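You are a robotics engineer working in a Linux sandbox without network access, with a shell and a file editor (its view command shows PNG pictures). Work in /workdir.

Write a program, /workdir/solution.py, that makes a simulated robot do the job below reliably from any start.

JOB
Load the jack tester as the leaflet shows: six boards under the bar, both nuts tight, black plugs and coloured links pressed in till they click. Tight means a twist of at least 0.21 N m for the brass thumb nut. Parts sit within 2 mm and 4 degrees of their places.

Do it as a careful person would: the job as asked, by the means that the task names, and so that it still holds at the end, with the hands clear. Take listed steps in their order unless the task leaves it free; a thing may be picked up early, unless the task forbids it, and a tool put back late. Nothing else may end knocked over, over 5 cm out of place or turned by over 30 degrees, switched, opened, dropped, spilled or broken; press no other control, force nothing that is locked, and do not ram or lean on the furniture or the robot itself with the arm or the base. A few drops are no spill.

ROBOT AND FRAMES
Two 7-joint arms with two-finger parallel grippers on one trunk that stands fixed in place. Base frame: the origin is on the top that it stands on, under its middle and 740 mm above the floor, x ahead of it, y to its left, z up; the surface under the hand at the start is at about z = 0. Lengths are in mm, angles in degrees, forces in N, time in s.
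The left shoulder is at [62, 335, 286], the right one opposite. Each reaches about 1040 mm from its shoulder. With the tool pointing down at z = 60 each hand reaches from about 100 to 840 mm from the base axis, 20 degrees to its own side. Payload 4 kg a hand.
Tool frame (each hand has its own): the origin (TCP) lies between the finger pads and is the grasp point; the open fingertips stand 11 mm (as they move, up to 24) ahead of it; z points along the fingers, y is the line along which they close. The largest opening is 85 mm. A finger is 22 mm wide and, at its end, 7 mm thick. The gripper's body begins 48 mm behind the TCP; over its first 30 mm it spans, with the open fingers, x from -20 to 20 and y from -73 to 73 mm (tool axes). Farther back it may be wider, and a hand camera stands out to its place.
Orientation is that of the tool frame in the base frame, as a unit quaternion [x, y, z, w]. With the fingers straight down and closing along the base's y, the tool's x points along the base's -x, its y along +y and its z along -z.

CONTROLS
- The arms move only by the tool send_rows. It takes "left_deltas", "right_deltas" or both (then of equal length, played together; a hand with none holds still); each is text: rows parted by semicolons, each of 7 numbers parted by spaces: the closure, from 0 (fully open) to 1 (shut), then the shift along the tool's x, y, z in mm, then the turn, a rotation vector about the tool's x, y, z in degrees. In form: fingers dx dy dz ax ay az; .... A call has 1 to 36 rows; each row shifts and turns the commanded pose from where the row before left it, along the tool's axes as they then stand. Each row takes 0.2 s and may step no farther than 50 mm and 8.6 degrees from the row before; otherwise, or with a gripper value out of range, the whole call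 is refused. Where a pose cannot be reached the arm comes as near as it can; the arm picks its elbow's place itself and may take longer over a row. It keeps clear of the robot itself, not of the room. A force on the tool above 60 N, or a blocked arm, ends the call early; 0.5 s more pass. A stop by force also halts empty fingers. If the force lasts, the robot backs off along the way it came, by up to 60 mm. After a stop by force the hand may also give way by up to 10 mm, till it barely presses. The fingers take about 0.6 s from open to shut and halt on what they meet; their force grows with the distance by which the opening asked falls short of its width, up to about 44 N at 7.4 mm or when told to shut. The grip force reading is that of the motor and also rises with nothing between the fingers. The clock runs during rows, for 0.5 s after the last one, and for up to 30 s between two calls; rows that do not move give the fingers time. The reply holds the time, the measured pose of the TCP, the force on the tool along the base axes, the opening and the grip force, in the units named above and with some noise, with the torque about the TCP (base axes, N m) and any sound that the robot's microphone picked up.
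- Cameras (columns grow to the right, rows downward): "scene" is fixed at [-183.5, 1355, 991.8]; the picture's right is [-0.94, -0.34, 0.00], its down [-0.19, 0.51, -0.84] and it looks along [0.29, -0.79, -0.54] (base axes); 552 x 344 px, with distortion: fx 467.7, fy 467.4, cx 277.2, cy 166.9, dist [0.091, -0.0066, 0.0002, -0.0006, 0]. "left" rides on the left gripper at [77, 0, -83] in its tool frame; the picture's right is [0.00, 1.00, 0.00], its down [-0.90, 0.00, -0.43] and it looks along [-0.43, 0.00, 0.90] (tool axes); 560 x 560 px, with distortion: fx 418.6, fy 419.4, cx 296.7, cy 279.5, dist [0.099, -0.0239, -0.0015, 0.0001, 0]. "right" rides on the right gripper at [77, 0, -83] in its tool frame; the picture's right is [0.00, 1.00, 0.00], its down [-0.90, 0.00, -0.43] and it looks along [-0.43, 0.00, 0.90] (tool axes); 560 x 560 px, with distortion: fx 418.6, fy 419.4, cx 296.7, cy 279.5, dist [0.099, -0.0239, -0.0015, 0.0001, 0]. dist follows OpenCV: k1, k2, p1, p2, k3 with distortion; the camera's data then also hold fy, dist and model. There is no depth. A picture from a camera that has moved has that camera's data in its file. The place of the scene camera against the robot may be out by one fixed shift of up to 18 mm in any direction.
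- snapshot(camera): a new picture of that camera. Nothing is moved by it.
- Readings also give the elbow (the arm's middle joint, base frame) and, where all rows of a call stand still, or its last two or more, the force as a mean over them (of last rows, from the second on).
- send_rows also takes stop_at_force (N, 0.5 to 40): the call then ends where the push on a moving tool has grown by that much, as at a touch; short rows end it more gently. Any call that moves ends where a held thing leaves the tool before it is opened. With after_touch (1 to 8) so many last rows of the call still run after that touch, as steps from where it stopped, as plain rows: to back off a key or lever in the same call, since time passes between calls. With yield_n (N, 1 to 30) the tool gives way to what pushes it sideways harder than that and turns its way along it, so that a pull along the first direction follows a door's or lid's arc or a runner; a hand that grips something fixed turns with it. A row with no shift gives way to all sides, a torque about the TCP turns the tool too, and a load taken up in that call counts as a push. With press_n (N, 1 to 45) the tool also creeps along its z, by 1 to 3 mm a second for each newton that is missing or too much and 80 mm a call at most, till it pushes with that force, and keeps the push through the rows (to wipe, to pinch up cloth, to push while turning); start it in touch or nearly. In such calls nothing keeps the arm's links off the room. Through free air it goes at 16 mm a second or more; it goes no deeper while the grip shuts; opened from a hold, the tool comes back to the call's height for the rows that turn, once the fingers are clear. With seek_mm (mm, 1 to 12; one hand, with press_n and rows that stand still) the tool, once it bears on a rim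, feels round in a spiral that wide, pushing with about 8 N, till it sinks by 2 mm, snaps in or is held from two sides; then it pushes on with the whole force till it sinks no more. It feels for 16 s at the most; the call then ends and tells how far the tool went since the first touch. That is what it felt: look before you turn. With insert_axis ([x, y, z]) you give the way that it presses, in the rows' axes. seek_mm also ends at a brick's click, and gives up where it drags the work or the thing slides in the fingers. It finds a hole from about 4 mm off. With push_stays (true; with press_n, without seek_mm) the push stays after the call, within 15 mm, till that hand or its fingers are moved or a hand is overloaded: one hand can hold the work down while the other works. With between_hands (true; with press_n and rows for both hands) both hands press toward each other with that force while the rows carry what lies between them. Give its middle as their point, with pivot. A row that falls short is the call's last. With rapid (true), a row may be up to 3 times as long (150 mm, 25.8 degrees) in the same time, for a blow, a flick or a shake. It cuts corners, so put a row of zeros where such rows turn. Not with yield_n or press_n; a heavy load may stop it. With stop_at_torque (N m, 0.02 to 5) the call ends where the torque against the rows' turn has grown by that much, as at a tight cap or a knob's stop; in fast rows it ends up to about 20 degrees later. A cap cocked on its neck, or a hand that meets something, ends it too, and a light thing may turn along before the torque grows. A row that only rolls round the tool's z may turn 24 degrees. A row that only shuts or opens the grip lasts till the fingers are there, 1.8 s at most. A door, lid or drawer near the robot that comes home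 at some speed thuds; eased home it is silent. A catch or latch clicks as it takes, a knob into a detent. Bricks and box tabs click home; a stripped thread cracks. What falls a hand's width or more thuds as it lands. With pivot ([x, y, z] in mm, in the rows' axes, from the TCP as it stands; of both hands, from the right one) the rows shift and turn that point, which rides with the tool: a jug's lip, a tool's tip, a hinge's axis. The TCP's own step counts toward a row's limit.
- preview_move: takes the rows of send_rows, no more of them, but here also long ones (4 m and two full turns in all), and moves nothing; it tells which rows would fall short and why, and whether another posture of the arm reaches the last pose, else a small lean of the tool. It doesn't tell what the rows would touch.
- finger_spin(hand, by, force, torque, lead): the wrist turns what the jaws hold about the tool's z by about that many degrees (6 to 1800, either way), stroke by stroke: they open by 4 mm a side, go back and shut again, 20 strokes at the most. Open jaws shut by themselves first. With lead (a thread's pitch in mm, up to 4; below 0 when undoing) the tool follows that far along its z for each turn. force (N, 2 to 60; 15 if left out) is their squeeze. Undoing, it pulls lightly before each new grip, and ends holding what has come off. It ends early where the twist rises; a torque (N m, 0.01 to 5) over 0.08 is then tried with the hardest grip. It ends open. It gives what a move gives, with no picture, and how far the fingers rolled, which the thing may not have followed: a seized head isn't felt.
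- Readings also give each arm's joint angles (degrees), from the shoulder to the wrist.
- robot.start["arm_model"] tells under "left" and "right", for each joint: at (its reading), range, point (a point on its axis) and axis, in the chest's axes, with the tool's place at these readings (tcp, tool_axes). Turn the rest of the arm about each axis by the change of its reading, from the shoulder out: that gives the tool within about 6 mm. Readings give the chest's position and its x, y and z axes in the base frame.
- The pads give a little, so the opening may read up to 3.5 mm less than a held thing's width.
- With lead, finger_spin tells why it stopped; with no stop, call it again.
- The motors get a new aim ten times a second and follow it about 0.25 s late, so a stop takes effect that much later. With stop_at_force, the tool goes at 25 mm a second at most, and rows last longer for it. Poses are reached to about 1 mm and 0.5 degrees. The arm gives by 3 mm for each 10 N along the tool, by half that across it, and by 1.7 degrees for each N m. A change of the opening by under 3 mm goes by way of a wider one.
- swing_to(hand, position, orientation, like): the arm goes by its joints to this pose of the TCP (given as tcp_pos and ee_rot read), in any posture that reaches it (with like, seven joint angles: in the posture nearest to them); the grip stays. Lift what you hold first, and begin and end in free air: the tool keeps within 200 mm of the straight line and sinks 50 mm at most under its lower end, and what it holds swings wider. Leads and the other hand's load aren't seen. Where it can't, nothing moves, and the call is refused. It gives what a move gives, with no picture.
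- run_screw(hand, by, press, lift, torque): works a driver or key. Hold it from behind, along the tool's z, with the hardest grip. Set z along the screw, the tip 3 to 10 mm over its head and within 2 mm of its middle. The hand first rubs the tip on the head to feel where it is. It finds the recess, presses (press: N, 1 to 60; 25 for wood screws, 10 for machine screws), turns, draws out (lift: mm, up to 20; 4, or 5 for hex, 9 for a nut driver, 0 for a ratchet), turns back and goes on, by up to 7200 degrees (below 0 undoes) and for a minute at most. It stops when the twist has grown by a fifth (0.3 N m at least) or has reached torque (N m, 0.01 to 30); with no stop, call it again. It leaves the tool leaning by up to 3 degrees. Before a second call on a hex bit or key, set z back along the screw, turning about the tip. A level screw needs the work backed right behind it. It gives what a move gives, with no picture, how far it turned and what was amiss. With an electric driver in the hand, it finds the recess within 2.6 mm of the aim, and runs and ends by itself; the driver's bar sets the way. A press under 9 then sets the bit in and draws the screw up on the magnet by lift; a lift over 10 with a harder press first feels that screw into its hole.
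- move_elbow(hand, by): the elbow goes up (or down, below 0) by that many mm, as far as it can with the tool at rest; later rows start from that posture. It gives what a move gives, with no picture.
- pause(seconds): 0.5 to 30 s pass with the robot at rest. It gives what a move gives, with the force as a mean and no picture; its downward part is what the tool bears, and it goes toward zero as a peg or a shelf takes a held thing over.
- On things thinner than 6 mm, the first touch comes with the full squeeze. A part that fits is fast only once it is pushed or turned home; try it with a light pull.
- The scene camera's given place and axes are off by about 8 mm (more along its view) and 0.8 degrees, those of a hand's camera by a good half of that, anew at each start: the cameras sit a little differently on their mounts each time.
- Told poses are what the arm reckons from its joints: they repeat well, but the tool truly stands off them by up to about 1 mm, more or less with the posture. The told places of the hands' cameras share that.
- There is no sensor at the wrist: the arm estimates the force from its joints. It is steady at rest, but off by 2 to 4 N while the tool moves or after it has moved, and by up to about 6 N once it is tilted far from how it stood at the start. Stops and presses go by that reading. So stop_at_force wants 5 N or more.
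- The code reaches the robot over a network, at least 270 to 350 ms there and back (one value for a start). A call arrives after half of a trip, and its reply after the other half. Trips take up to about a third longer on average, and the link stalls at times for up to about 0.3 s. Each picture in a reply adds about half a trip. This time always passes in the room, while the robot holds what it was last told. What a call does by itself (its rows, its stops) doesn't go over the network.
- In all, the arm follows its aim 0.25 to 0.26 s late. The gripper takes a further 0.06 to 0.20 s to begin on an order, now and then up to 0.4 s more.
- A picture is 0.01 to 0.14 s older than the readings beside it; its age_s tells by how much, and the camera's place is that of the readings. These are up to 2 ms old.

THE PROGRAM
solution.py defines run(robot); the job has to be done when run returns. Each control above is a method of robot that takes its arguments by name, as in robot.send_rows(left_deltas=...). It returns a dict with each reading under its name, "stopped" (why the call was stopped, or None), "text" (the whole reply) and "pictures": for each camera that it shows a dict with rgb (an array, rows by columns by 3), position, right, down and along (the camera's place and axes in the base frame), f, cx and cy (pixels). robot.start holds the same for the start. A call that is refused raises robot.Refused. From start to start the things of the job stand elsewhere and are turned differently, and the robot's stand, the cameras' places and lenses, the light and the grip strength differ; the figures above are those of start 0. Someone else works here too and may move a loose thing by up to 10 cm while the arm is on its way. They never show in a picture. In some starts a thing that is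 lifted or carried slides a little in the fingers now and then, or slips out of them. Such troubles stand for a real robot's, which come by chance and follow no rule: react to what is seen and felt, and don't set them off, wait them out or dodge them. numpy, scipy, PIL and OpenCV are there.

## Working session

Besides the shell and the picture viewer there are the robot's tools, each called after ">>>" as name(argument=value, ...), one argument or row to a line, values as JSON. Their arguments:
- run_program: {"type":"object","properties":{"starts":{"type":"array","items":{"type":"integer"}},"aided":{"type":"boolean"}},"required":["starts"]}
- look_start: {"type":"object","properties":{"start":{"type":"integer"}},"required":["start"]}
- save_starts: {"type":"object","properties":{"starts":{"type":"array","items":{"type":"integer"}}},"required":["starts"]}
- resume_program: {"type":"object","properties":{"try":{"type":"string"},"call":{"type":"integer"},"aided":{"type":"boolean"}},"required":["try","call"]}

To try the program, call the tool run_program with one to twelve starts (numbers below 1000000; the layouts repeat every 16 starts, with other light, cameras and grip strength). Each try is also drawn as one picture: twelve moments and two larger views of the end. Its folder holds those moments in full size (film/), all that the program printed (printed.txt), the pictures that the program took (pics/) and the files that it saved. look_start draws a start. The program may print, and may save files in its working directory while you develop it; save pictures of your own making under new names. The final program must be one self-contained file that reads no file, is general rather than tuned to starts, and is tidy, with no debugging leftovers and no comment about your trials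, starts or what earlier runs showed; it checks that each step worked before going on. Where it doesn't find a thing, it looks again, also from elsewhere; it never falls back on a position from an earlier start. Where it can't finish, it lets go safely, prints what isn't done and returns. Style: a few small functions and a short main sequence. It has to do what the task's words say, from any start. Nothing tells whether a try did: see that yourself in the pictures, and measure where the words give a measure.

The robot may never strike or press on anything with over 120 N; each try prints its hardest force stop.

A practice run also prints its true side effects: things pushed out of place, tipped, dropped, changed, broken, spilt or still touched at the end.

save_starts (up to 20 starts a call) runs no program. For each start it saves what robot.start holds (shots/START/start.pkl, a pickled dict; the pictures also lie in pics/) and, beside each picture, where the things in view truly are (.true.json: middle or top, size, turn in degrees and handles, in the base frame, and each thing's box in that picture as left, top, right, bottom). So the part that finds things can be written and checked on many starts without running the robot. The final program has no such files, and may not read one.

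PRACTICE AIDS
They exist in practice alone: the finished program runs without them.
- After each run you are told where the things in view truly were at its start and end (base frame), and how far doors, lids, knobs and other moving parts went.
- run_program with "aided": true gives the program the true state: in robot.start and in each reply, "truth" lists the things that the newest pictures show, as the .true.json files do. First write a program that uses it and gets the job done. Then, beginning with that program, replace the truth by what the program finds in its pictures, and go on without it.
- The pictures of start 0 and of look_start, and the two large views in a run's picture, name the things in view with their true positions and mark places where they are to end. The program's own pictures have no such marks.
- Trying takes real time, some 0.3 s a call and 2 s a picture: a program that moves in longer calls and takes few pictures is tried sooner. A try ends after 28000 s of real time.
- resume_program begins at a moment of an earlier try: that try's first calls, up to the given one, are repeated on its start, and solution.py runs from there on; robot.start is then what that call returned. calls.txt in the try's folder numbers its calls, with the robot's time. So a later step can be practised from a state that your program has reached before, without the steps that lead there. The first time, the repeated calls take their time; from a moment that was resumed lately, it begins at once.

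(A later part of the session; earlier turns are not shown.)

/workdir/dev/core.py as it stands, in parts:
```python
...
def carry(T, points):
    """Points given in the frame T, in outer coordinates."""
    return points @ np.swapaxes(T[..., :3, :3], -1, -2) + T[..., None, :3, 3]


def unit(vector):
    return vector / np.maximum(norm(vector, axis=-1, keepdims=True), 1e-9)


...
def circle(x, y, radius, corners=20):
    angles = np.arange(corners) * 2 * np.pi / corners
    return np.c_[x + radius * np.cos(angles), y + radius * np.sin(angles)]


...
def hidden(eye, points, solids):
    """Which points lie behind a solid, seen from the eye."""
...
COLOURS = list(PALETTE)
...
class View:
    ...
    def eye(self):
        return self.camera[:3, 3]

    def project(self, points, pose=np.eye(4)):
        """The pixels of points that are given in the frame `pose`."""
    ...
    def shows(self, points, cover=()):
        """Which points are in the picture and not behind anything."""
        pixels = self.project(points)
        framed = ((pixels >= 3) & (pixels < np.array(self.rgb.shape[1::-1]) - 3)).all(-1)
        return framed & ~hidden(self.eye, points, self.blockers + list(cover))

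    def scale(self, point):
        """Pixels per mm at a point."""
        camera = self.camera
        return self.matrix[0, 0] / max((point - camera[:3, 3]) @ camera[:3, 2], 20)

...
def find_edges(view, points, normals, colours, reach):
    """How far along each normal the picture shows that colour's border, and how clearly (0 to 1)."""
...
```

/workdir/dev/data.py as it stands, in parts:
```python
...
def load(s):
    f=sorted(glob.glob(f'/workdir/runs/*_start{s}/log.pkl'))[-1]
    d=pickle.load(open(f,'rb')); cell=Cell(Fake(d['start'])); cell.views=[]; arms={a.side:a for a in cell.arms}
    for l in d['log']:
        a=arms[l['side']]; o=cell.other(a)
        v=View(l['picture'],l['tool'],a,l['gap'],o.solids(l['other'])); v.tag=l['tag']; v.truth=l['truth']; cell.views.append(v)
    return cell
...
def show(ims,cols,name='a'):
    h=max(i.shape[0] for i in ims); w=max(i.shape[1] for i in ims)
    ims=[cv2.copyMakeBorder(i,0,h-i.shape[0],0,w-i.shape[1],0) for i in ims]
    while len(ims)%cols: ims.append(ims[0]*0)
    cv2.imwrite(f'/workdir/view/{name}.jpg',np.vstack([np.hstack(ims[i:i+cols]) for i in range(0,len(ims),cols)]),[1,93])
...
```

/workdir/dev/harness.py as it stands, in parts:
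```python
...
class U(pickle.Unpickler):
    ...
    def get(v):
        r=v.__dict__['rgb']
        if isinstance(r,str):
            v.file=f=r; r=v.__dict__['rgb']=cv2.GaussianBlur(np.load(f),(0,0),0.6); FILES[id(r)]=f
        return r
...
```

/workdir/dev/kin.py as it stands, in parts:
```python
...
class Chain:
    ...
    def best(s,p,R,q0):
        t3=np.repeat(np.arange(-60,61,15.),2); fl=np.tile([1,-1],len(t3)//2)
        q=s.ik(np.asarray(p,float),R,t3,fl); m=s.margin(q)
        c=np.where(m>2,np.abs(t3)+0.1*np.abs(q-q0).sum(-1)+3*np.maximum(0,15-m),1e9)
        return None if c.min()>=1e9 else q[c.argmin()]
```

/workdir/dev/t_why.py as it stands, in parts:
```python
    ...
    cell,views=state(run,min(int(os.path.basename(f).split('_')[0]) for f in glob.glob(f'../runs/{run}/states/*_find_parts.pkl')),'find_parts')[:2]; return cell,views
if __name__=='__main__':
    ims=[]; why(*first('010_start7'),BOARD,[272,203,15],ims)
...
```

```bash
cd /workdir/dev/src; cat 80_handle.py 90_job.py; cat ../x_log.py ../data.py
```

```text
# ---------------------------------------------------------------- handling parts

TWIST_ASKED, TWIST_ENOUGH = 0.29, 0.24  # N m; a nut counts as tight from 0.21 on


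def back_off(arm):
    arm.glide(arm.tool @ frame(-HOVER * Z), step=15)
    arm.set_gap(OPEN)


def let_go(arm):
    arm.load = None
    arm.set_gap(min(arm.gap + 7, OPEN))
    back_off(arm)


def take_hold(cell, grip):
    """Close the fingers on a part, and check by the opening that they have it."""
    arm = grip.arm
    cell.tried_grips.append((arm, grip.tool))
    arm.set_gap(grip.gap)
    cell.travel(arm, grip.joints)
    arm.line_up(grip.tool @ frame(-40 * Z))
    arm.shift(40 * grip.tool[:3, 2], step=4, stop_at_force=8)
    if arm.is_at(grip.tool, 3):
        arm.set_gap(0)
        if abs(arm.gap - grip.hold.width) < 2 + (grip.gap - grip.hold.width) / 5:
            return
        arm.set_gap(grip.gap)
    back_off(arm)
    raise Setback(f"the fingers did not get the {grip.part.kind.name}")


def ease_along(arm, way):
    """Push a jammed plug gently sideways till it has reached a hole of the tray, then take the push off."""
    for _ in range(12):
        before = arm.tool
        arm.press(way, 22, 25)
        if offset(before, arm.tool)[0] @ way < 0.4:
            break
    arm.press(way, 1, 15)


def pull_up(arm, height):
    """Lift the held part, or let go of it if it does not come."""
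    name = arm.load.part.kind.name
    if arm.shift(15 * Z, step=3, settle=0, stop_at_force=25)["stopped"]:
        let_go(arm)
        raise Setback(f"the {name} does not come free")
    arm.shift((height - 15) * Z, step=12)


def hover(cell, arm, ways):
    """Carry the held part over the first of these placings that the arm can get to; returns the pose there."""
    for _, pose, joints in islice(ways, 6):
        with suppress(NoWay):
            cell.travel(arm, joints)
            return pose
    raise NoWay(f"there is no way to put the {arm.load.part.kind.name} down")


def lay_down(cell, arm, seat):
    """Put the held part on the bare bench, turned so that it is easy to take from there."""
    part = arm.load.part
    pose = hover(cell, arm, layings(cell, arm.load, seat))
    arm.glide(pose @ inv(arm.load.in_hand), step=4, stop_at_force=6)
    let_go(arm)
    part.pose = pose


def height_over(arm, goal):
    return arm.load.part.pose[2, 3] - goal[2, 3]


def lower(arm, goal):
    """Lower the held part till it bears on something; returns how far short of its goal that is."""
    arm.shift(-(height_over(arm, goal) + 2) * Z, step=1.5, settle=2, stop_at_force=6)
    return height_over(arm, goal)


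def wiggle(arm):
    """Move the held part round in small circles while bearing down on it lightly."""
    angles, swing = np.arange(0, 720, 45), 20 / np.ptp(arm.load.part.kind.points[:, 0]) + 0.5
    shifts = 1.5 * turned(Z, angles)[:, :3, 0] - np.outer(1 + angles / 180, Z)
    arm.glide(*moved(arm.tool, shifts, np.outer(swing * np.sin(np.radians(1.5 * angles)), Z)), moved(arm.tool, -5 * Z), settle=2)


def set_in(arm, goal):
    """Let a board down into its pocket, or the bar over the studs and jacks."""
    height = np.inf
    while height - lower(arm, goal) > 2:
        height = height_over(arm, goal)
        if height > 0.6:
            wiggle(arm)
        if height_over(arm, goal) < 1.5:
            return True
        arm.shift(6 * Z, step=3)
    return False


def click_in(arm, goal):
    """Press a plug into its socket till it snaps in, feeling for the hole if its pin meets the rim."""
    arm.sounds, entered = [], arm.load.part.kind.pins - 3
    if entered < lower(arm, goal) < 18:
        arm.press(-Z, 24, 2, seek_mm=3)
        entered = 4.5
    if "snap" not in arm.sounds and height_over(arm, goal) < entered:
        arm.press(-Z, 24, 12)
    return "snap" in arm.sounds


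def screw_on(arm, goal):
    if not 4 < lower(arm, goal) < 11:
        return False
    tighten(arm, moved(arm.tool, -height_over(arm, goal) * Z))
    return True


def tighten(arm, tool):
    """Spin a nut down its stud till the twist is high enough. The tool frame is where it holds the tight nut."""
    arm.load = None
    for _ in range(9):
        verdict = arm.call("finger_spin", hand=arm.side, by=600, force=20, torque=TWIST_ASKED, lead=THREAD_PITCH)["stopped"] or ""
        arm.fingers = closure(arm.gap)
        if "torque asked" in verdict or any(float(twist) >= TWIST_ENOUGH for twist in re.findall(r"([\d.]+) N m", verdict)):
            return
        if arm.gap < 20:
            break
        arm.line_up(frame(tool[:3, 3]) @ upright(-arm.tool[:3, 2]) @ frame(-arm.tool[:3, 3]) @ arm.tool)
    raise Setback("the nut did not come tight")


def put_in(cell, arm, seat):
    """Carry the held part to its seat and make it fast there."""
    grip, solids = arm.load, cell.obstacles(arm.load.part)
    fasten = {BOARD: set_in, BAR: set_in, NUT: screw_on}.get(seat.kind, click_in)
    for _ in range(3):
        goal = hover(cell, arm, seatings(replace(grip, joints=arm.joints), seat, solids))
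        planned = goal @ inv(grip.in_hand)
        measure_load(cell, arm, watch_load(cell, arm))
        if norm(offset(planned, goal @ inv(grip.in_hand))) > 8:
            continue
        if seat.kind is NUT:
            cell.park(cell.other(arm))
        arm.line_up(moved(goal, seat.height * Z) @ inv(grip.in_hand))
        if fasten(arm, goal):
            grip.part.pose = goal
            return let_go(arm)
        pull_up(arm, seat.height + 15)
    raise Setback(f"the {seat.kind.name} did not go in")


def is_seated(cell, seat, part, views):
    """Whether the pictures show a part in its seat."""
    cover, views = cell.cover(part), [cell.anchored(view) for view in views]
    found = judged(part.kind, fit(part.kind.shape, part.pose, views, cover, (2, 2, 2, 3, 3, 5)), views, cover)
    return found.score > 0.4 and (seat.misfit(found.pose) < (1.5, 1.9, 4)).all()


def confirm(cell, seat, part, views):
    """Check that a part is in its seat, from other sides too if these pictures leave doubt."""
    seat.part, part.seated, closer = None, False, []
    for slant in (35, 50, None):
        if is_seated(cell, seat, part, closer[-2:] or views):
            seat.part, part.seated = part, True
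            return
        for _ in range(2 if slant else 0):
            closer.append(cell.look(part.middle + 10 * Z, 280 if part.kind is BAR else 190, slant, apart=closer))
    raise Setback(f"the {seat.kind.name} is not seen in its place")
# ---------------------------------------------------------------- the job

def choose(cell, seat):
    """The loose part that is easiest to take to a seat. One that lies on the tester is in the way and goes first."""
    def effort(part):
        grip, direct = plan_grip(cell, part, seat)
        tries = sum(norm(tool[:3, 3] - part.middle) < 40 for _, tool in cell.tried_grips)
        on_tester = cell.is_over(CASE, part.middle)
        return (grip.cost if grip else 20) + 8 * (not direct) + 30 * max(0, 0.7 - part.score) + 4 * tries - 15 * on_tester

    parts = cell.loose(seat.kind)
    return min(parts, key=effort) if len(parts) > 1 else parts[0]


def grasp(cell, part, seat, spare):
    """Close a hand on a part in the best grip that an arm can get to, if any; returns what plan_grip does."""
    for _ in range(10):
        grip, direct = plan_grip(cell, part, seat, 4, spare)
        with suppress(NoWay):
            if grip:
                take_hold(cell, grip)
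            return grip, direct
    return None, False


def take(cell, part, seat):
    """Pick a part up, or else a neighbour that is in the way. Returns the arm, and whether it can go on to the seat."""
    neighbours = [other for other in cell.loose() if other is not part and norm(other.middle - part.middle) < 70]
    for taken, spare in product([part] + neighbours, (1.2, 0.2)):
        grip, direct = grasp(cell, taken, seat, spare)
        if grip:
            way = cell.way_out(taken)
            if way.any():
                ease_along(grip.arm, way)
            grip.arm.load = grip
            pull_up(grip.arm, 55)
            return grip.arm, direct
    cell.tried_grips.append((None, part.pose))
    raise Setback(f"there is no room to grip the {part.kind.name}")


def retighten(cell, nut, seat):
    """Take hold of a nut that is already on its stud, and turn it till it is tight."""
    nut.pose = seat.poses[0]
    grip, direct = plan_grip(cell, nut, seat)
    if not direct:
        raise Setback("there is no room to turn the nut")
    take_hold(cell, grip)
    cell.park(cell.other(grip.arm))
    tighten(grip.arm, grip.tool)
    let_go(grip.arm)


def fill(cell, seats):
    """Bring one part to the first of these seats, by way of the bench where it needs another grip."""
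    seat, part = seats[0], choose(cell, seats[0])
    for _ in range(4):
        part = inspect(cell, part)
        under = min(seats, key=lambda seat: seat.misfit(part.pose)[0])
        if part.kind is NUT and (under.misfit(part.pose) < (3, 9, 8)).all():
            retighten(cell, part, under)
            return confirm(cell, under, part, cell.snap_both())
        if (under.misfit(part.pose) < (1.2, 1.2, 2.5)).all():
            return confirm(cell, under, part, part.views)
        arm, direct = take(cell, part, seat)
        if direct:
            put_in(cell, arm, seat)
            return confirm(cell, seat, part, cell.snap_both())
        lay_down(cell, arm, seat)


def empty_hands(cell, seat):
    """Put down whatever is held, and open the fingers."""
    for arm in cell.arms:
        with suppress(Setback):
            if arm.load:
                lay_down(cell, arm, seat)
        with suppress(Setback):
            if arm.load:
                arm.shift(-arm.tool[2, 3] * Z, step=5, stop_at_force=6)
        if arm.fingers:
            let_go(arm)


def audit(cell, seats):
    """Look the tester over, and check that these parts are still in their seats."""
    views = []
    for y in (-70, 70, 0):
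        views.append(cell.look(carry(cell.tester, np.array([(0, y, 55)]))[0], 300, 35, apart=views))
    for seat in seats:
        confirm(cell, seat, seat.part, views)


def do_step(cell, seats):
    """Fill the seats of one step of the leaflet, trying again after setbacks."""
    hunts = {seat.kind: hunting_grounds(cell, seat.kind) for seat in seats}
    for _ in range(4 * len(seats) + 12):
        empty = [seat for seat in seats if not seat.part]
        if empty:
            hunt(cell, empty[0].kind, hunts[empty[0].kind])
        try:
            if not empty:
                return audit(cell, seats)
            fill(cell, [seat for seat in empty if seat.kind is empty[0].kind])
        except Setback as setback:
            print(f"Trying again: {setback}.")
            empty_hands(cell, (empty or seats)[0])
    raise Setback("there were too many setbacks")


def run(robot):
    cell, steps = Cell(robot), []
    try:
        survey(cell, learn_station(cell))
        steps = leaflet_steps(cell.tester)
        for seats in steps:
            do_step(cell, seats)
        print("The tester is loaded.")
    except Setback as setback:
        missing = [seat.kind.name for seats in steps for seat in seats if not seat.part]
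        print(f"Not done, because {setback}:", ", ".join(missing) if steps else "everything")
    for arm in cell.arms:
        with suppress(Setback):
            cell.park(arm)
import pickle as _pk, time as _tm, sys as _sys
_sys.path.insert(0, '/workdir/dev')
import harness as _h
_run = run
def run(robot): _h.main(globals(), _run, robot)
import pickle,glob,time,sys
from core import *
import core
np.set_printoptions(precision=2,suppress=True,linewidth=200)
OFF={2:(0,100),15:(0,100),4:(0,-100),8:(0,-100),9:(0,-100),11:(0,300),13:(0,400),14:(0,500),12:(-50,-150)}
class Fake:
    Refused=RuntimeError
    def __init__(s,start): s.start=start
def tester0(s): return frame(np.r_[np.add((315,-5),OFF.get(s%16,(0,0))),0])
def load(s):
    f=sorted(glob.glob(f'/workdir/runs/*_start{s}/log.pkl'))[-1]
    d=pickle.load(open(f,'rb')); cell=Cell(Fake(d['start'])); cell.views=[]; arms={a.side:a for a in cell.arms}
    for l in d['log']:
        a=arms[l['side']]; o=cell.other(a)
        v=View(l['picture'],l['tool'],a,l['gap'],o.solids(l['other'])); v.tag=l['tag']; v.truth=l['truth']; cell.views.append(v)
    return cell
STARTS=[0,2,3,7,9,10,11,12,13,14,15]
def draw(view,items,k=2,crop=None,text=None,out=None):
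    """items: (solids,pose,bgr)"""
    im=cv2.resize(view.rgb[:,:,::-1],None,fx=k,fy=k,interpolation=cv2.INTER_CUBIC)
    for solids,pose,col in items:
        p,n,c=outline(solids,carry(inv(pose),view.eye[None])[0],2.5/view.scale(pose[:3,3])*2/k*1.5)
        for u in (view.project(carry(pose,p))+.5)*k-.5:
            if abs(u).max()<1e4: cv2.circle(im,(int(u[0]*16),int(u[1]*16)),8,col,-1,cv2.LINE_AA,4)
    if crop is not None:
        c,r=crop; u=(view.project(np.array([c],float))[0]+.5)*k; r=int(r*view.scale(np.array(c))*k)
        im=cv2.getRectSubPix(im,(2*r,2*r),tuple(map(float,u.round()+.5)))
    if out: im=cv2.resize(im,(out,out),interpolation=cv2.INTER_AREA)
    if text: cv2.putText(im,text,(3,12),0,0.42,(0,255,255),1,cv2.LINE_AA)
    return im
def show(ims,cols,name='a'):
    h=max(i.shape[0] for i in ims); w=max(i.shape[1] for i in ims)
    ims=[cv2.copyMakeBorder(i,0,h-i.shape[0],0,w-i.shape[1],0) for i in ims]
    while len(ims)%cols: ims.append(ims[0]*0)
    cv2.imwrite(f'/workdir/view/{name}.jpg',np.vstack([np.hstack(ims[i:i+cols]) for i in range(0,len(ims),cols)]),[1,93])
def vec(T): return np.concatenate(offset(np.eye(4),T))

def loadcal(s):
    cell=load(s); T=cell.tester=tester0(s)
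    try: CAL=pickle.load(open('/workdir/dev/cal2.pkl','rb'))
    except FileNotFoundError: CAL={}
    for a in cell.arms:
        if (s,a.side) not in CAL:
            c=T@inv(calibrate(a,[v for v in cell.views if v.tag=='cal' and v.arm is a],T)); CAL[s,a.side]=a.mount,c,a.gains
            pickle.dump(CAL,open('/workdir/dev/cal2.pkl','wb'))
        a.mount,a.correction,a.gains=CAL[s,a.side]
    cell.fixtures=placed(fixture_shapes(),T); cell.standing+=placed(neighbour_shapes(),T)
    return cell
NAMES={'jack board':'board','clamp bar':'bar','brass thumb nut':'nut','black test plug':'plug','red link plug':'red link','yellow link plug':'yellow link','blue link plug':'blue link'}
def truths(views):
    seen=[]
    for v in views:
        for t in v.truth or []:
            if t['name'] in NAMES and not any(norm(np.subtract(t['centre'],s['centre']))<5 for s in seen): seen.append(t)
    return seen
def centre(p): return carry(p.pose,np.array([[0,0,9.5 if p.kind.name=='board' else 0]]))[0]
def match(p,T):
    c=[t for t in T if NAMES[t['name']]==p.kind.name]
    if not c: return None,99
    t=min(c,key=lambda t:norm(centre(p)-t['centre'])); return t,norm(centre(p)-t['centre'])
def tilt(p): return angle_between(p.pose[:3,2],Z)
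def calls(run):
    f=open(f'/workdir/runs/{run}/calls.pkl','rb'); start=pickle.load(f); out=[]
    while True:
        try: out.append(pickle.load(f))
        except (EOFError,pickle.UnpicklingError): return start,out
def told(r,side): return frame(r[side+'_tcp_pos'],Rotation.from_quat(r[side+'_ee_rot']).as_rotvec(degrees=True))
import harness,os,re
def state(run,n,name):
    """latest state of that name at or before call n"""
    fs=glob.glob(f'/workdir/runs/{run}/states/*_{name}.pkl'); num=lambda f:int(os.path.basename(f).split('_')[0])
    return harness.load(max((f for f in fs if num(f)<=n),key=num),vars(core))
def states(batch,name):
    for f in sorted(glob.glob(f'/workdir/runs/{batch}*/states/*_{name}.pkl'),key=lambda f:[int(x) for x in re.findall(r'\d+',f)]):
        b,s,n=re.findall(r'\d+',f)[:3]
        if os.path.basename(f)==f'{n}_{name}.pkl': yield f'{s}:{n}',harness.load(f,vars(core))
def raw(run,n,size=None):
    while not os.path.exists(f'/workdir/runs/{run}/raw/{n}.npy'): n-=1
    im=np.load(f'/workdir/runs/{run}/raw/{n}.npy')[:,:,::-1].copy()
    if size: im=cv2.resize(im,(size,size),interpolation=cv2.INTER_AREA)
    cv2.putText(im,f'{run[9:]}:{n}',(3,14),0,0.5,(0,255,255),1); return im
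import json
def shots(run,count=99):
    """a fresh cell and the first views of a run"""
    start,cs=calls(run); cell=Cell(Fake(start)); arms={a.side:a for a in cell.arms}; out=[]
    metas=[f for f in sorted(glob.glob(f'/workdir/runs/{run}/pics/*.json'),key=lambda f:int(os.path.basename(f).split('_')[0])) if not os.path.basename(f).startswith('000') and 'true' not in f]; n=0
    for name,k,r in cs:
        if isinstance(r,str): continue
        n+=1
        if name!='snapshot': cell.arms[0].readings.update(r); continue
        if len(out)>=min(count,len(metas)): break
        p=json.load(open(metas[len(out)])); p['rgb']=np.load(f'/workdir/runs/{run}/raw/{n}.npy'); a=arms[k['camera']]
        v=View(p,a.told,a,a.gap,cell.other(a).silhouette()); v.n=n; v.truth=r.get("truth"); v.meta=p; v.last=a.told; out.append(v)
    return cell,out
def recal(cell,views):
    for a in cell.arms:
        vs=sorted([v for v in views if v.arm is a],key=lambda v:v.n)[:3]; a.correction=np.eye(4); a.mount=CAMERA
        a.correction=cell.tester@inv(calibrate(a,vs,cell.tester))
def dry(cell):
    """make the arms move without a robot"""
    def put(a,q):
        T=a.chain.forward(q)[0]; a.readings.update({a.side+'_joint angles':q,a.side+'_tcp_pos':T[:3,3],a.side+'_ee_rot':Rotation.from_matrix(T[:3,:3]).as_quat()})
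    def swing(a,s,q): put(a,q); print('   swing',a.side,q.round().astype(int),a.told[:3,3].round())
    Arm.swing=swing; Arm.set_gap=lambda a,g:a.readings.update({a.side+'_finger_gap':g})
    class V:
        def __init__(s,a): s.eye=(a.tool@a.mount)[:3,3]
    Cell.snap=lambda c,a:V(a)
    return put
```

```bash
cd /workdir/dev; cat t_take.py; cat t_stop.py; cat picks.py; cat t_plan.py; cat two.sh; cat hooks.py harness.py
```

```text
"""t_take.py BATCH start:call ... : the close looks before a pick, with the fit and the truth"""
from data import *
ims=[]
for a in sys.argv[2:]:
    s,n=a.split(':'); cell,part,seat=state(f'{sys.argv[1]}_start{s}',int(n),'take'); k=part.kind
    t,d=match(part,truths(part.views))
    print(a,k.name,(part.pose-cell.tester)[:3,3].round(1),part.pose[:3,2],f's{part.score:.2f}','true',t and (np.subtract(t['centre'],cell.tester[:3,3]).round(1),t['yaw'],t['tilt'],t['foot_top_z']))
    for v in (part.views*2)[:2]: ims.append(draw(v,[(k.shape,part.pose,(0,255,0))],4 if k is not BAR else 2,(part.pose[:3,3],45 if k is not BAR else 170),a,int(os.environ.get('S',380))))
show([np.uint8(255*(i/255)**0.7) for i in ims],int(os.environ.get('COLS',4)))
"""where the hand was when a descent to a grip was stopped"""
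from data import *
for d in sorted(glob.glob(f'/workdir/runs/{sys.argv[1]}*')):
    run=os.path.basename(d); start,cs=calls(run); n=0; prev=None; cnt=0
    for name,k,r in cs:
        if isinstance(r,str): continue
        n+=1
        if k.get('stop_at_force')==8 and r['stopped'] and cnt<12:
            cnt+=1
            cell,part,seat=state(run,n,'take'); side='left' if 'left_deltas' in k else 'right'; a=cell.arms[side=='right']; a.readings.update(r)
            P,R=hand_balls(round(a.gap)); W=carry(a.tool,P); o=[]
            for nm,S in (('fix',cell.cover()),('loose',[s for p in cell.loose() if p is not part for s in p.solids()]),('part',part.solids())):
                g=clearance(W[:,None],S,R[:,None],30); i=g.argmin()
                if g[i]<9: o.append(f"{nm} {g[i]:.1f} hand({P[i,0]:.0f},{abs(P[i,1])-a.gap/2:.0f},{P[i,2]-tip_reach(a.gap):.0f}) at{carry(inv(cell.tester),W[i:i+1])[0].round().astype(int)}")
            F=np.subtract(r[side+'_force'],prev[side+'_force'])
            print(run[9:],n,f'gap{a.gap:.0f} y{a.tool[:3,1].round(1)} dF{F.round()}',' | '.join(o))
        if 'time' in r: prev=r
"""picks.py BATCH [all]: the picks that failed"""
import sys,glob,re
for d in sorted(glob.glob(f'/workdir/runs/{sys.argv[1]}*/trace.txt'),key=lambda f:int(re.findall(r'start(\d+)',f)[0])):
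    L=open(d).read().split('\n'); s=re.findall(r'start(\d+)',d)[0]; n=0; last=None; cnt=0
    for i,l in enumerate(L):
        if l[:1].isdigit(): n=int(l.split()[0])
        if '# take ' in l: what=l.split('# take ')[1]
        if '# take_hold' in l:
            at=[float(x) for x in re.findall(r'at\[(.*)\]',l)[0].split()]; o=''; res='ok'
            for j in range(i+1,len(L)):
                m=L[j]
                if "'stop_at_force': 8" in m:
                    p=eval(re.findall(r'p=(\[.*?\])',m)[0]); o=f"short{p[2]-at[2]:.1f}"+(' STOP' if 'stopped' in m else '')
                    q=L[j+1]
                    if 'n=1 ' in q: o+=' gap'+re.findall(r'gap=([-\d.]+)',q)[0]+' dz%.1f'%(eval(re.findall(r'p=(\[.*?\])',q)[0])[2]-p[2])
                if 'PRINT Trying' in m: res=m.split('again: the ')[-1][:22]; break
                if re.search('# (take|measure_load|review)',m): break
            if res!='ok' or len(sys.argv)>2:
                cnt+=1
                if cnt<=9 or len(sys.argv)>2: print(f'{s}:{n}',what,re.sub(r'\. *|(?<=\[) +',' ',re.findall(r'(w\d+ gap\d+)',l)[0]+' '+re.findall(r'(tilt.*) at',l)[0]).replace(' skew[0 0 ]',''),o,res if 'fingers did' not in res else '')
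from data import *
seen=set()
for i,(tag,(cell,seats)) in enumerate(x for b in sys.argv[2:] for x in states(b,'fill') if x[0].split(':')[0] not in seen and not seen.add(x[0].split(':')[0])):
    if i%2!=int(sys.argv[1]): continue
    cell.tried_grips=[]; cell.standing=cell.standing+BEHIND
    for a in cell.arms: a.trail=[]; a.readings[a.side+'_joint angles']=a.parked
    S={s.kind:s for st in leaflet_steps(cell.tester) for s in st}; out=[]
    for p in cell.loose():
        t=time.time()
        for spare in (1.2,.2):
            g,d=plan_grip(cell,p,S[p.kind],4,spare)
            if g: break
        r=None
        if g:
            g.arm.readings[g.arm.side+'_finger_gap']=g.gap; o=cell.other(g.arm)
            r=cell.route(g.arm,g.joints,cell.obstacles()+o.solids(o.joints))
        if not g or r is None or g.cost>9 or spare<1:
            out.append(f"{p.kind.name}{(p.pose-cell.tester)[:3,3].round().astype(int).tolist()}t{tilt(p):.0f}s{p.score:.2f} "+(f"{g.arm.side[0]} w{g.hold.width} c{g.cost:.0f} sp{spare} {'NOROUTE' if r is None else ''}" if g else 'NOGRIP')+f" {time.time()-t:.0f}s")
    print(tag,len(cell.loose()),' | '.join(out).replace(', ',','),flush=True)
#!/bin/bash
# two.sh script args: run halves in parallel, then montage /tmp/ims*.pkl -> view/a.jpg
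s=$1; shift; rm -f /tmp/ims?.pkl; export OMP_NUM_THREADS=1 OPENBLAS_NUM_THREADS=1
python3 $s 0 "$@" > /tmp/o0 2>&1 & python3 $s 1 "$@" > /tmp/o1 2>&1; wait; cat /tmp/o0 /tmp/o1
python3 -c "
from data import *
ims=[i for f in sorted(glob.glob('/tmp/ims?.pkl')) for i in pickle.load(open(f,'rb'))]
print(len(ims),'pictures')
if ims: show(ims[:${MAXI:-32}],${COLS:-8})"
wrap(None,'fill',lambda cell,seats:f"=== {seats[0].kind.name} y={(seats[0].poses[0]-cell.tester)[1,3]:.0f}")
wrap(None,'survey',None,lambda res,b,cell,*a:' '.join(desc(cell,p) for p in cell.loose()))
wrap('Scene','find_parts')
wrap('Scene','review',lambda cell,*a:list(cell.parts),lambda res,b,cell,*a:' '.join(['-'+desc(cell,p) for p in b if not any(q.kind is p.kind and norm(q.middle-p.middle)<6 for q in cell.parts)]+['+'+desc(cell,p) for p in cell.parts if not any(q.kind is p.kind and norm(q.middle-p.middle)<6 for q in b)]))
wrap(None,'take',lambda cell,part,seat:desc(cell,part))
wrap(None,'take_hold',lambda cell,g:f"{g.arm.side} w{g.hold.width} gap{g.gap:.0f} cost{g.cost:.1f} tilt{angle_between(g.tool[:3,2],-Z):.0f} skew{vec(g.askew)[[3,5]]} at{g.tool[:3,3]}",keep=False)
wrap(None,'lay_down',lambda cell,arm,seat:'')
wrap(None,'put_in')
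wrap(None,'do_step')
wrap(None,'audit',lambda *a:'')
wrap(None,'measure_load',lambda cell,arm,views:arm.load.in_hand,lambda res,b,cell,arm,views:f"{arm.load.part.kind.name} lean{angle_between(arm.tool[:3,2],-Z):.0f} nv{len(views)} s{res.score:.2f} {off(b,inv(arm.tool)@res.pose)}")
wrap(None,'lower',None,lambda res,b,arm,goal:f"{off(goal,arm.load.part.pose)}",keep=False)
for _n in ('set_in','click_in'): wrap(None,_n,None,lambda res,b,arm,goal:f"{res} {off(goal,arm.load.part.pose)}",keep=False)
wrap('Seat','misfit',None,None,keep=False)
wrap(None,'is_seated',None,lambda res,*a:res)
"""dev only: trace, state snapshots (states/N_name.pkl), resume"""
import pickle,time,builtins,os,io,sys,glob,traceback
import numpy as np, cv2
class P(pickle.Pickler):
    def persistent_id(s,o):
        n=type(o).__name__
        if n=='Kind': return ('kind',o.name)
        if n=='Hold': return ('hold',)+next((k.name,i) for k in s.G['KINDS'] for i,h in enumerate(s.G['holds_of'](k)) if h is o)
        if n=='Logged': return ('robot',)
        if isinstance(o,type) and s.G.get(o.__name__) is o and o.__name__!='Rotation': return ('class',o.__name__)
        if isinstance(o,np.ndarray) and o.ndim==3 and o.dtype==np.uint8: return ('rgb',s.files[id(o)])
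class U(pickle.Unpickler):
    def persistent_load(s,p):
        K={k.name:k for k in s.G['KINDS']}
        if p[0]=='kind': return K[p[1]]
        if p[0]=='hold': return s.G['holds_of'](K[p[1]])[p[2]]
        if p[0]=='robot': return s.robot
        if p[0]=='class': return s.G[p[1]]
        return p[1]
FILES={}
def lazy(G):
    V=G['View']
    def get(v):
        r=v.__dict__['rgb']
        if isinstance(r,str):
            v.file=f=r; r=v.__dict__['rgb']=cv2.GaussianBlur(np.load(f),(0,0),0.6); FILES[id(r)]=f
        return r
    V.rgb=property(get,lambda v,x:v.__dict__.__setitem__('rgb',x))
def load(f,G,robot=None):
    lazy(G); u=U(open(f,'rb')); u.G=G; u.robot=robot; return u.load()
class Logged:
    def __init__(s,robot):
        s._r=robot; s.start=robot.start; s.Refused=robot.Refused; s._f=open('trace.txt','w'); s._n=0; s._t=time.time(); s._p=open('calls.pkl','wb'); s.last=None; s.truth=None
        if 'arm_model' not in s.start: s.start=dict(s.start,arm_model=pickle.load(open('/workdir/shots/0/start.pkl','rb'))['arm_model'])
        pickle.dump({k:v for k,v in s.start.items() if k!='pictures'},s._p)
    def note(s,*a): print('      #',*a,file=s._f,flush=True)
    def __getattr__(s,name):
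        if name.startswith('__'): raise AttributeError(name)
        def f(**k):
            if os.path.exists('/workdir/STOP') or time.time()-s._t>LIMIT: raise KeyboardInterrupt
            s._n+=1; t=time.time()
            try: r=getattr(s._r,name)(**k)
            except s.Refused as e:
                s._n-=1; print(name,'REFUSED',e,file=s._f,flush=True); pickle.dump((name,k,str(e)),s._p); raise
            side=k.get('hand') or k.get('camera') or ('left' if 'left_deltas' in k else 'right')
            o={a:b for a,b in k.items() if a not in('hand','camera','left_deltas','right_deltas','like','position','orientation')}
            line=f"{s._n} [{t-s._t:.0f}+{time.time()-t:.1f}] {name[:5]} {side[0]}"
            if name=='send_rows': line+=f" n={k[side+'_deltas'].count(';')+1}"
            if 'time' in r:
                ex=[l for l in r['text'].split('\n') if not l.startswith(('time','left_','right_','chest','truth')) and 'joints allow' not in l]
                line+=f" {o or ''} t={r['time']} p={r[side+'_tcp_pos']} F={r[side+'_force']} gap={r[side+'_finger_gap']}/{r[side+'_grasp_force']} q={[round(v) for v in r[side+'_joint angles']]} {' | '.join(ex)}"
            print(line.replace(', ',','),file=s._f,flush=True)
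            if name=='snapshot':
                s.last=os.path.abspath(f'raw/{s._n}.npy'); np.save(s.last,r['pictures'][side]['rgb']); s.truth=r.get('truth')
            pickle.dump((name,k,{a:b for a,b in r.items() if a!='pictures'}),s._p); s._p.flush()
            return r
        return f
LIMIT=float(open('/workdir/dev/limit').read())
def main(G,run,robot):
    cv2.setNumThreads(1)
    r=Logged(robot); os.makedirs('raw',exist_ok=True); os.makedirs('states',exist_ok=True)
    def pr(*a):
        r.note('PRINT',*a)
        if not G.get('QUIET',True) or str(a[0]).startswith(('Not','The')): builtins.print(*a)
    G['print']=pr; G['note']=r.note; np.set_printoptions(precision=1,suppress=True,linewidth=200)
    init=G['View'].__init__
    def vinit(v,*a): init(v,*a); FILES[id(v.rgb)]=r.last; v.truth=r.truth; v.n=r._n
    G['View'].__init__=vinit
    vec=lambda T:np.concatenate(G['offset'](np.eye(4),T)); off=lambda A,B:np.concatenate(G['offset'](A,B))
    def save(name,*o):
        p=P(open(f'states/{r._n}_{name}.pkl','wb')); p.G=G; p.files=FILES; p.dump(o)
    def desc(cell,p): return f"{p.kind.name}{(p.pose-cell.tester)[:3,3].round().astype(int).tolist()}t{G['angle_between'](p.pose[:3,2],G['Z']):.0f}s{p.score:.2f}".replace(' ','')
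    def wrap(owner,name,before=None,after=None,keep=True):
        d=G if owner is None else None
        f=G.get(name) if d else getattr(G[owner],name,None)
        if f is None: return
        def g(*a,**k):
            if keep: save(name,*a)
            b=before(*a) if before else None
            if isinstance(b,str): r.note(name,b)
            res=f(*a,**k)
            if after: r.note(name,'->',after(res,b,*a))
            return res
        if d: G[name]=g
        else: setattr(G[owner],name,g)
    exec(open('/workdir/dev/hooks.py').read(),dict(G,G=G,wrap=wrap,desc=desc,vec=vec,off=off,r=r))
    c=time.process_time()
    try: run(r)
    except KeyboardInterrupt: builtins.print('CUT OFF by the harness')
    except Exception: r.note(traceback.format_exc()); raise
    builtins.print('real %.0f s, cpu %.0f s'%(time.time()-r._t,time.process_time()-c))
```

```bash
cd /workdir/dev; cat > t_wire.py <<'E'
"""t_wire.py BATCH x y z radius [dx dy dz]: pictures of a point of the station, with the fixtures' wire frames"""
from data import *
def allviews(batch,starts):
    for s in starts:
        seen={}
        for f in glob.glob(f'/workdir/runs/{batch}_start{s}/states/*_review.pkl'):
            cell,views,*_=harness.load(f,vars(core))
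            for v in views: yield s,cell,v
def wire(v,solids,c,r,out=480):
    k=out/(2*r*v.scale(c)); u=v.project(np.array([c],float))[0]
    M=np.array([[k,0,out/2-k*u[0]],[0,k,out/2-k*u[1]]]); im=cv2.warpAffine(v.rgb[:,:,::-1],M,(out,out),flags=cv2.INTER_CUBIC)
    im=np.uint8(255*(im/255)**0.6)
    for s in solids:
        P=s.points
        if len(P)>8: continue
        for a,b in combinations(P,2):
            if (np.abs(a-b)>1).sum()==1:
                pts=np.linspace(a,b,int(norm(a-b)/1.5))
                for p in v.project(pts)@M[:,:2].T+M[:,2]:
                    if abs(p).max()<1e4: cv2.circle(im,(int(p[0]*16),int(p[1]*16)),8,(0,255,0),-1,cv2.LINE_AA,4)
    return im
if __name__=='__main__':
    V=list(allviews(sys.argv[1],[17,19,21,25,26])); ims=[]
    for a in sys.argv[2:]:
        a=[float(x) for x in a.split(',')]; best=[]
        for s,cell,v in V:
            c=carry(cell.tester,np.array([a[:3]]))[0]; u=v.project(c[None])[0]
            if (u>40).all() and (u<520).all() and not hidden(v.eye,c[None],v.blockers).any(): best.append((v.scale(c)*(unit(v.eye-c)@unit(np.array(a[4:]))),s,cell,v,c))
        best.sort(key=lambda b:-b[0])
        for _,s,cell,v,c in best[:int(os.environ.get('N',1))]:
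            im=wire(v,cell.fixtures,c,a[3]); cv2.putText(im,f'{s}:{v.n} {a[:3]} eye{(v.eye-c).round()}',(3,12),0,0.42,(0,255,255),1,cv2.LINE_AA); ims.append(im)
    show(ims,3)
E
python3 t_wire.py 015 75,-160,20,45,1,-1,0 -75,-160,20,45,-1,-1,0 104,-198,10,45,1,1,0 -94,-198,10,45,-1,1,0 75,160,20,45,1,1,0 -75,160,20,45,-1,1,0
```

```text
(no output)
```

View /workdir/view/a.jpg

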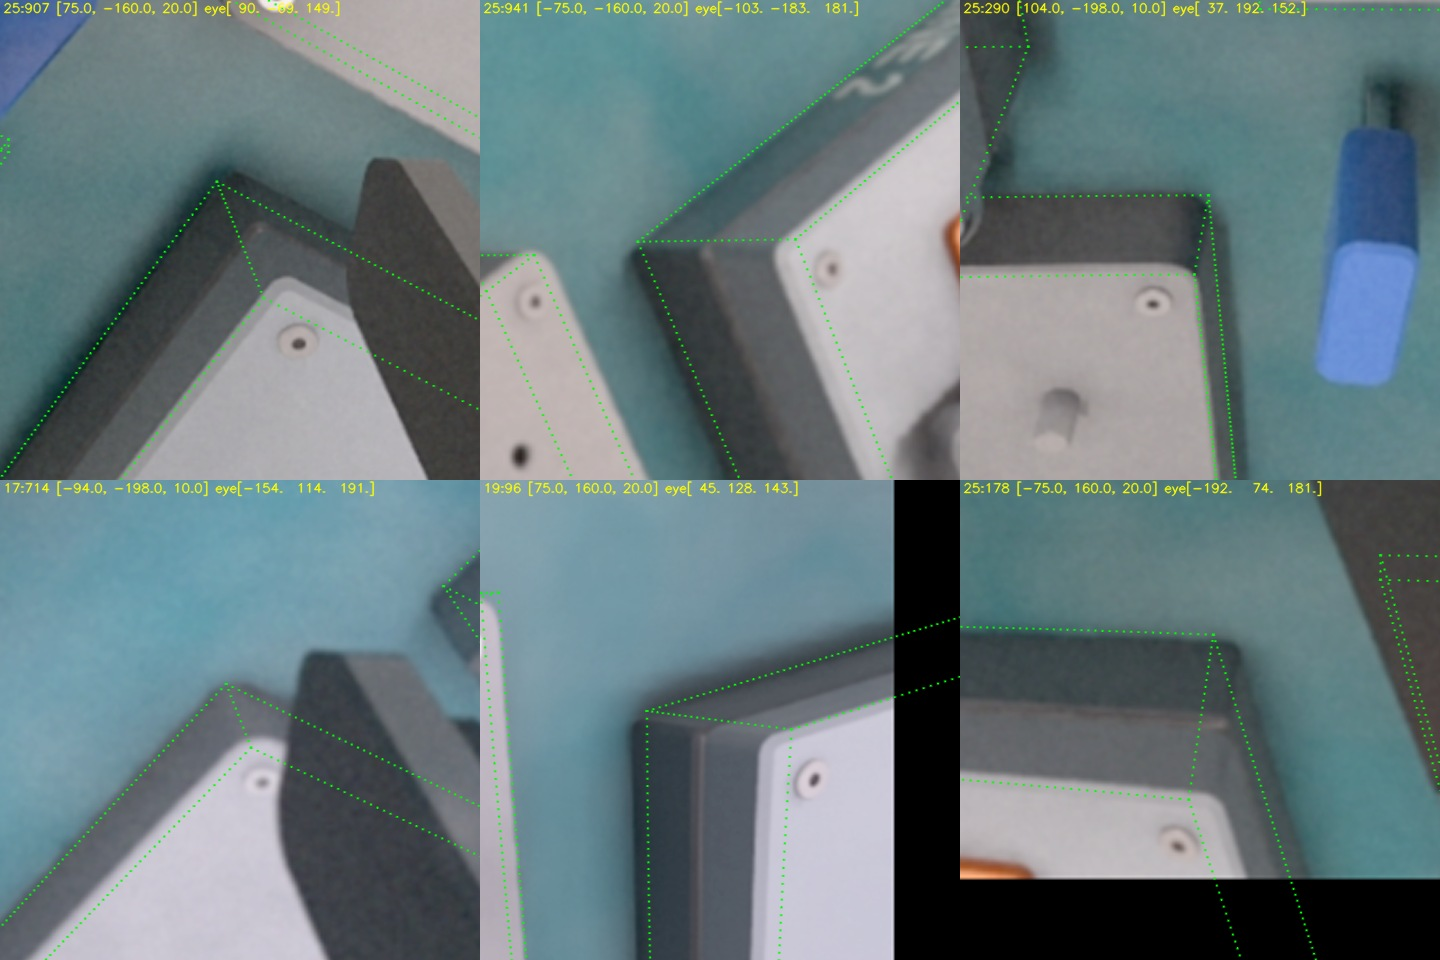

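```bash
cd /workdir/dev; python3 - <<'E'
import json,glob
seen={}
for f in glob.glob('/workdir/shots/1/**/*.true.json',recursive=True)+glob.glob('/workdir/shots/3/**/*.true.json',recursive=True):
    d=json.load(open(f))
    for t in (d if isinstance(d,list) else d.get('things',d)):
        if t['name'] not in seen: seen[t['name']]=t; print({k:v for k,v in t.items() if k not in('box',)})
E
python3 t_wire.py 015 104,-323,10,35,1,-1,0 -94,-323,10,35,-1,-1,0 84,-367,10,35,1,1,0 -84,-367,10,35,-1,1,0 104,-198,10,35,0,0,1 -94,-323,10,35,0,0,1
```

```text
{'name': 'jack board', 'centre': [473.0, 268.0, 9.0], 'size': [30.0, 44.0, 19.0], 'yaw': -154.0, 'tilt': 0, 'foot_top_z': [0.0, 19.0]}
{'name': 'clamp bar', 'centre': [455.0, -5.0, 21.0], 'size': [312.0, 26.0, 8.0], 'yaw': -90.0, 'tilt': 0, 'foot_top_z': [17.0, 25.0]}
{'name': 'brass thumb nut', 'centre': [168.0, -131.0, 8.0], 'size': [28.0, 28.0, 15.0], 'yaw': 55.0, 'tilt': 0, 'foot_top_z': [0.0, 15.0]}
{'name': 'black test plug', 'centre': [494.0, -79.0, 8.0], 'size': [13.0, 13.0, 43.0], 'yaw': -93.0, 'tilt': 78, 'foot_top_z': [-3.0, 19.0]}
{'name': 'red link plug', 'centre': [100.0, -253.0, 20.0], 'size': [33.0, 13.0, 39.0], 'yaw': -134.0, 'tilt': 0, 'foot_top_z': [0.0, 39.0]}
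{'name': 'yellow link plug', 'centre': [201.0, 69.0, 20.0], 'size': [33.0, 13.0, 39.0], 'yaw': 156.0, 'tilt': 0, 'foot_top_z': [0.0, 39.0]}
```

View /workdir/view/a.jpg

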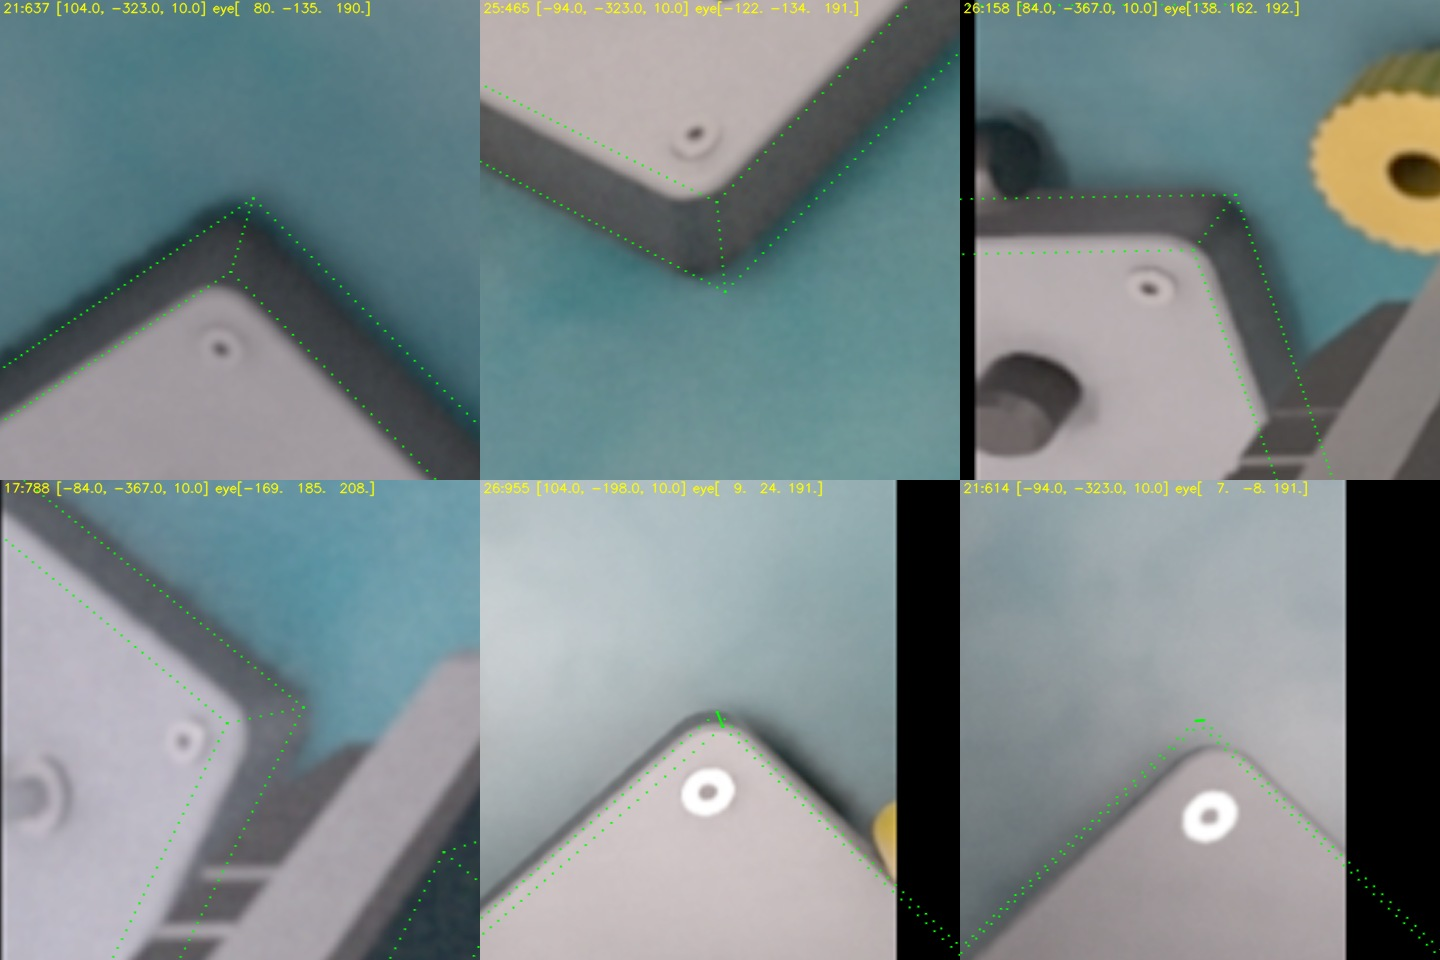

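```bash
cd /workdir/dev; cat > t_box.py <<'E'
from t_wire import *
B={'case':(-75,75,-165,165,36),'tray':(-94,104,-321,-197,17),'nb':(-84,84,-546,-367,11),'btray':(-94,104,195,320,6),'rest':(117,163,-147,147,5)}
def fitbox(V,p):
    p=np.array(p,float)
    for reach in (8,4,3):
        A=[np.eye(5)*.01]; b=[np.zeros(5)]
        for s,cell,v in V:
            for i in range(4):
                ax=i//2; t=np.linspace(p[2*(1-ax)]+8,p[2*(1-ax)+1]-8,25); P=np.zeros((25,3)); P[:,ax]=p[i]; P[:,1-ax]=t; P[:,2]=p[4]
                e=np.eye(3)[ax]*(1 if i%2 else -1); P=carry(cell.tester,P)
                N=unit(np.cross(P-v.eye,np.eye(3)[1-ax])); N*=np.sign(N@e)[:,None]
                ok=v.shows(P+2*Z,cell.fixtures)&(((v.eye-P)@e)>25)
                if ok.sum()<3: continue
                P,N=P[ok],N[ok]
                miss,scale,cl=find_edges(v,P,N,np.full(len(P),COLOURS.index('steel')),reach)
                w=np.sqrt(cl/(1+(miss/(.25*reach))**2)); a=np.zeros((len(P),5)); a[:,i]=N[:,ax]; a[:,4]=N[:,2]
                A.append(a*(scale*w)[:,None]); b.append(miss*w)
        p+=np.linalg.lstsq(np.vstack(A),np.concatenate(b),rcond=None)[0]
    return p
for s in [16,17,18,19,21,22,25,26,28,29,31][int(sys.argv[1])::2]:
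    V=list(allviews('015',[s]))[:70]
    print(s,len(V),' '.join(f'{k}{fitbox(V,p).round(1).tolist()}' for k,p in B.items()).replace(', ',','),flush=True)
E
./two.sh t_box.py
```

```text
16 70 case[-75.1,75.2,-165.2,165.0,34.8] tray[-94.7,104.9,-320.8,-195.4,16.3] nb[-85.1,85.3,-545.1,-365.3,11.5] btray[-94.8,104.4,195.6,320.4,4.8] rest[118.4,161.4,-144.9,144.5,4.2]
18 70 case[-74.8,74.7,-165.1,164.9,34.4] tray[-95.4,104.8,-321.0,-195.1,16.4] nb[-84.0,84.0,-546.0,-365.3,11.1] btray[-93.0,104.1,196.4,320.0,3.5] rest[117.3,161.7,-145.6,146.6,4.9]
21 44 case[-75.3,74.6,-165.2,165.1,34.3] tray[-95.3,104.2,-321.1,-195.5,15.9] nb[-84.0,84.4,-546.0,-365.2,11.3] btray[-95.5,104.7,195.0,321.6,5.8] rest[118.2,161.2,-144.8,145.0,3.6]
25 70 case[-75.6,74.7,-165.6,165.7,35.1] tray[-95.3,104.3,-320.8,-195.6,15.9] nb[-85.5,84.1,-546.0,-365.7,10.9] btray[-95.5,105.0,194.4,321.7,5.7] rest[117.7,161.6,-145.4,145.1,4.2]
28 70 case[-74.9,74.9,-165.1,164.9,34.3] tray[-95.7,104.7,-321.3,-195.4,16.2] nb[-85.9,84.7,-545.4,-365.6,11.5] btray[-94.6,105.3,195.5,320.3,4.9] rest[118.5,161.9,-145.3,144.1,3.8]
31 44 case[-75.2,75.1,-165.5,164.8,34.0] tray[-96.0,104.8,-320.9,-195.7,16.0] nb[-85.9,84.5,-546.0,-365.3,10.7] btray[-95.1,105.4,195.3,321.7,5.4] rest[118.8,161.4,-144.7,143.9,3.0]
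17 50 case[-75.2,75.2,-166.2,165.4,35.1] tray[-95.3,104.3,-320.9,-195.3,15.7] nb[-85.3,84.0,-546.0,-365.5,10.7] btray[-94.3,104.4,195.3,320.1,4.9] rest[118.1,161.6,-145.8,145.3,4.2]
19 52 case[-75.3,74.8,-165.5,164.5,34.1] tray[-96.4,104.6,-321.8,-195.4,16.1] nb[-85.0,84.1,-546.0,-366.5,10.2] btray[-94.7,104.2,195.4,319.8,4.5] rest[118.2,161.3,-145.7,145.6,3.6]
22 70 case[-75.6,75.5,-165.4,165.4,35.4] tray[-95.2,104.8,-321.1,-195.2,16.5] nb[-85.3,84.9,-546.0,-365.0,11.5] btray[-94.3,105.2,195.0,320.5,5.1] rest[117.1,161.8,-147.7,146.0,5.6]
26 70 case[-75.2,75.2,-165.6,165.6,34.9] tray[-94.7,104.7,-321.2,-195.2,16.1] nb[-84.5,84.8,-546.0,-365.6,10.4] btray[-94.4,104.6,197.1,320.1,4.0] rest[118.3,161.6,-145.0,145.1,4.2]
29 64 case[-75.5,74.8,-164.7,165.2,34.1] tray[-95.6,104.4,-321.1,-195.2,16.0] nb[-84.0,84.3,-546.0,-365.4,10.9] btray[-93.9,105.1,195.8,320.6,4.3] rest[118.8,161.3,-143.8,144.6,3.2]
0 pictures
```

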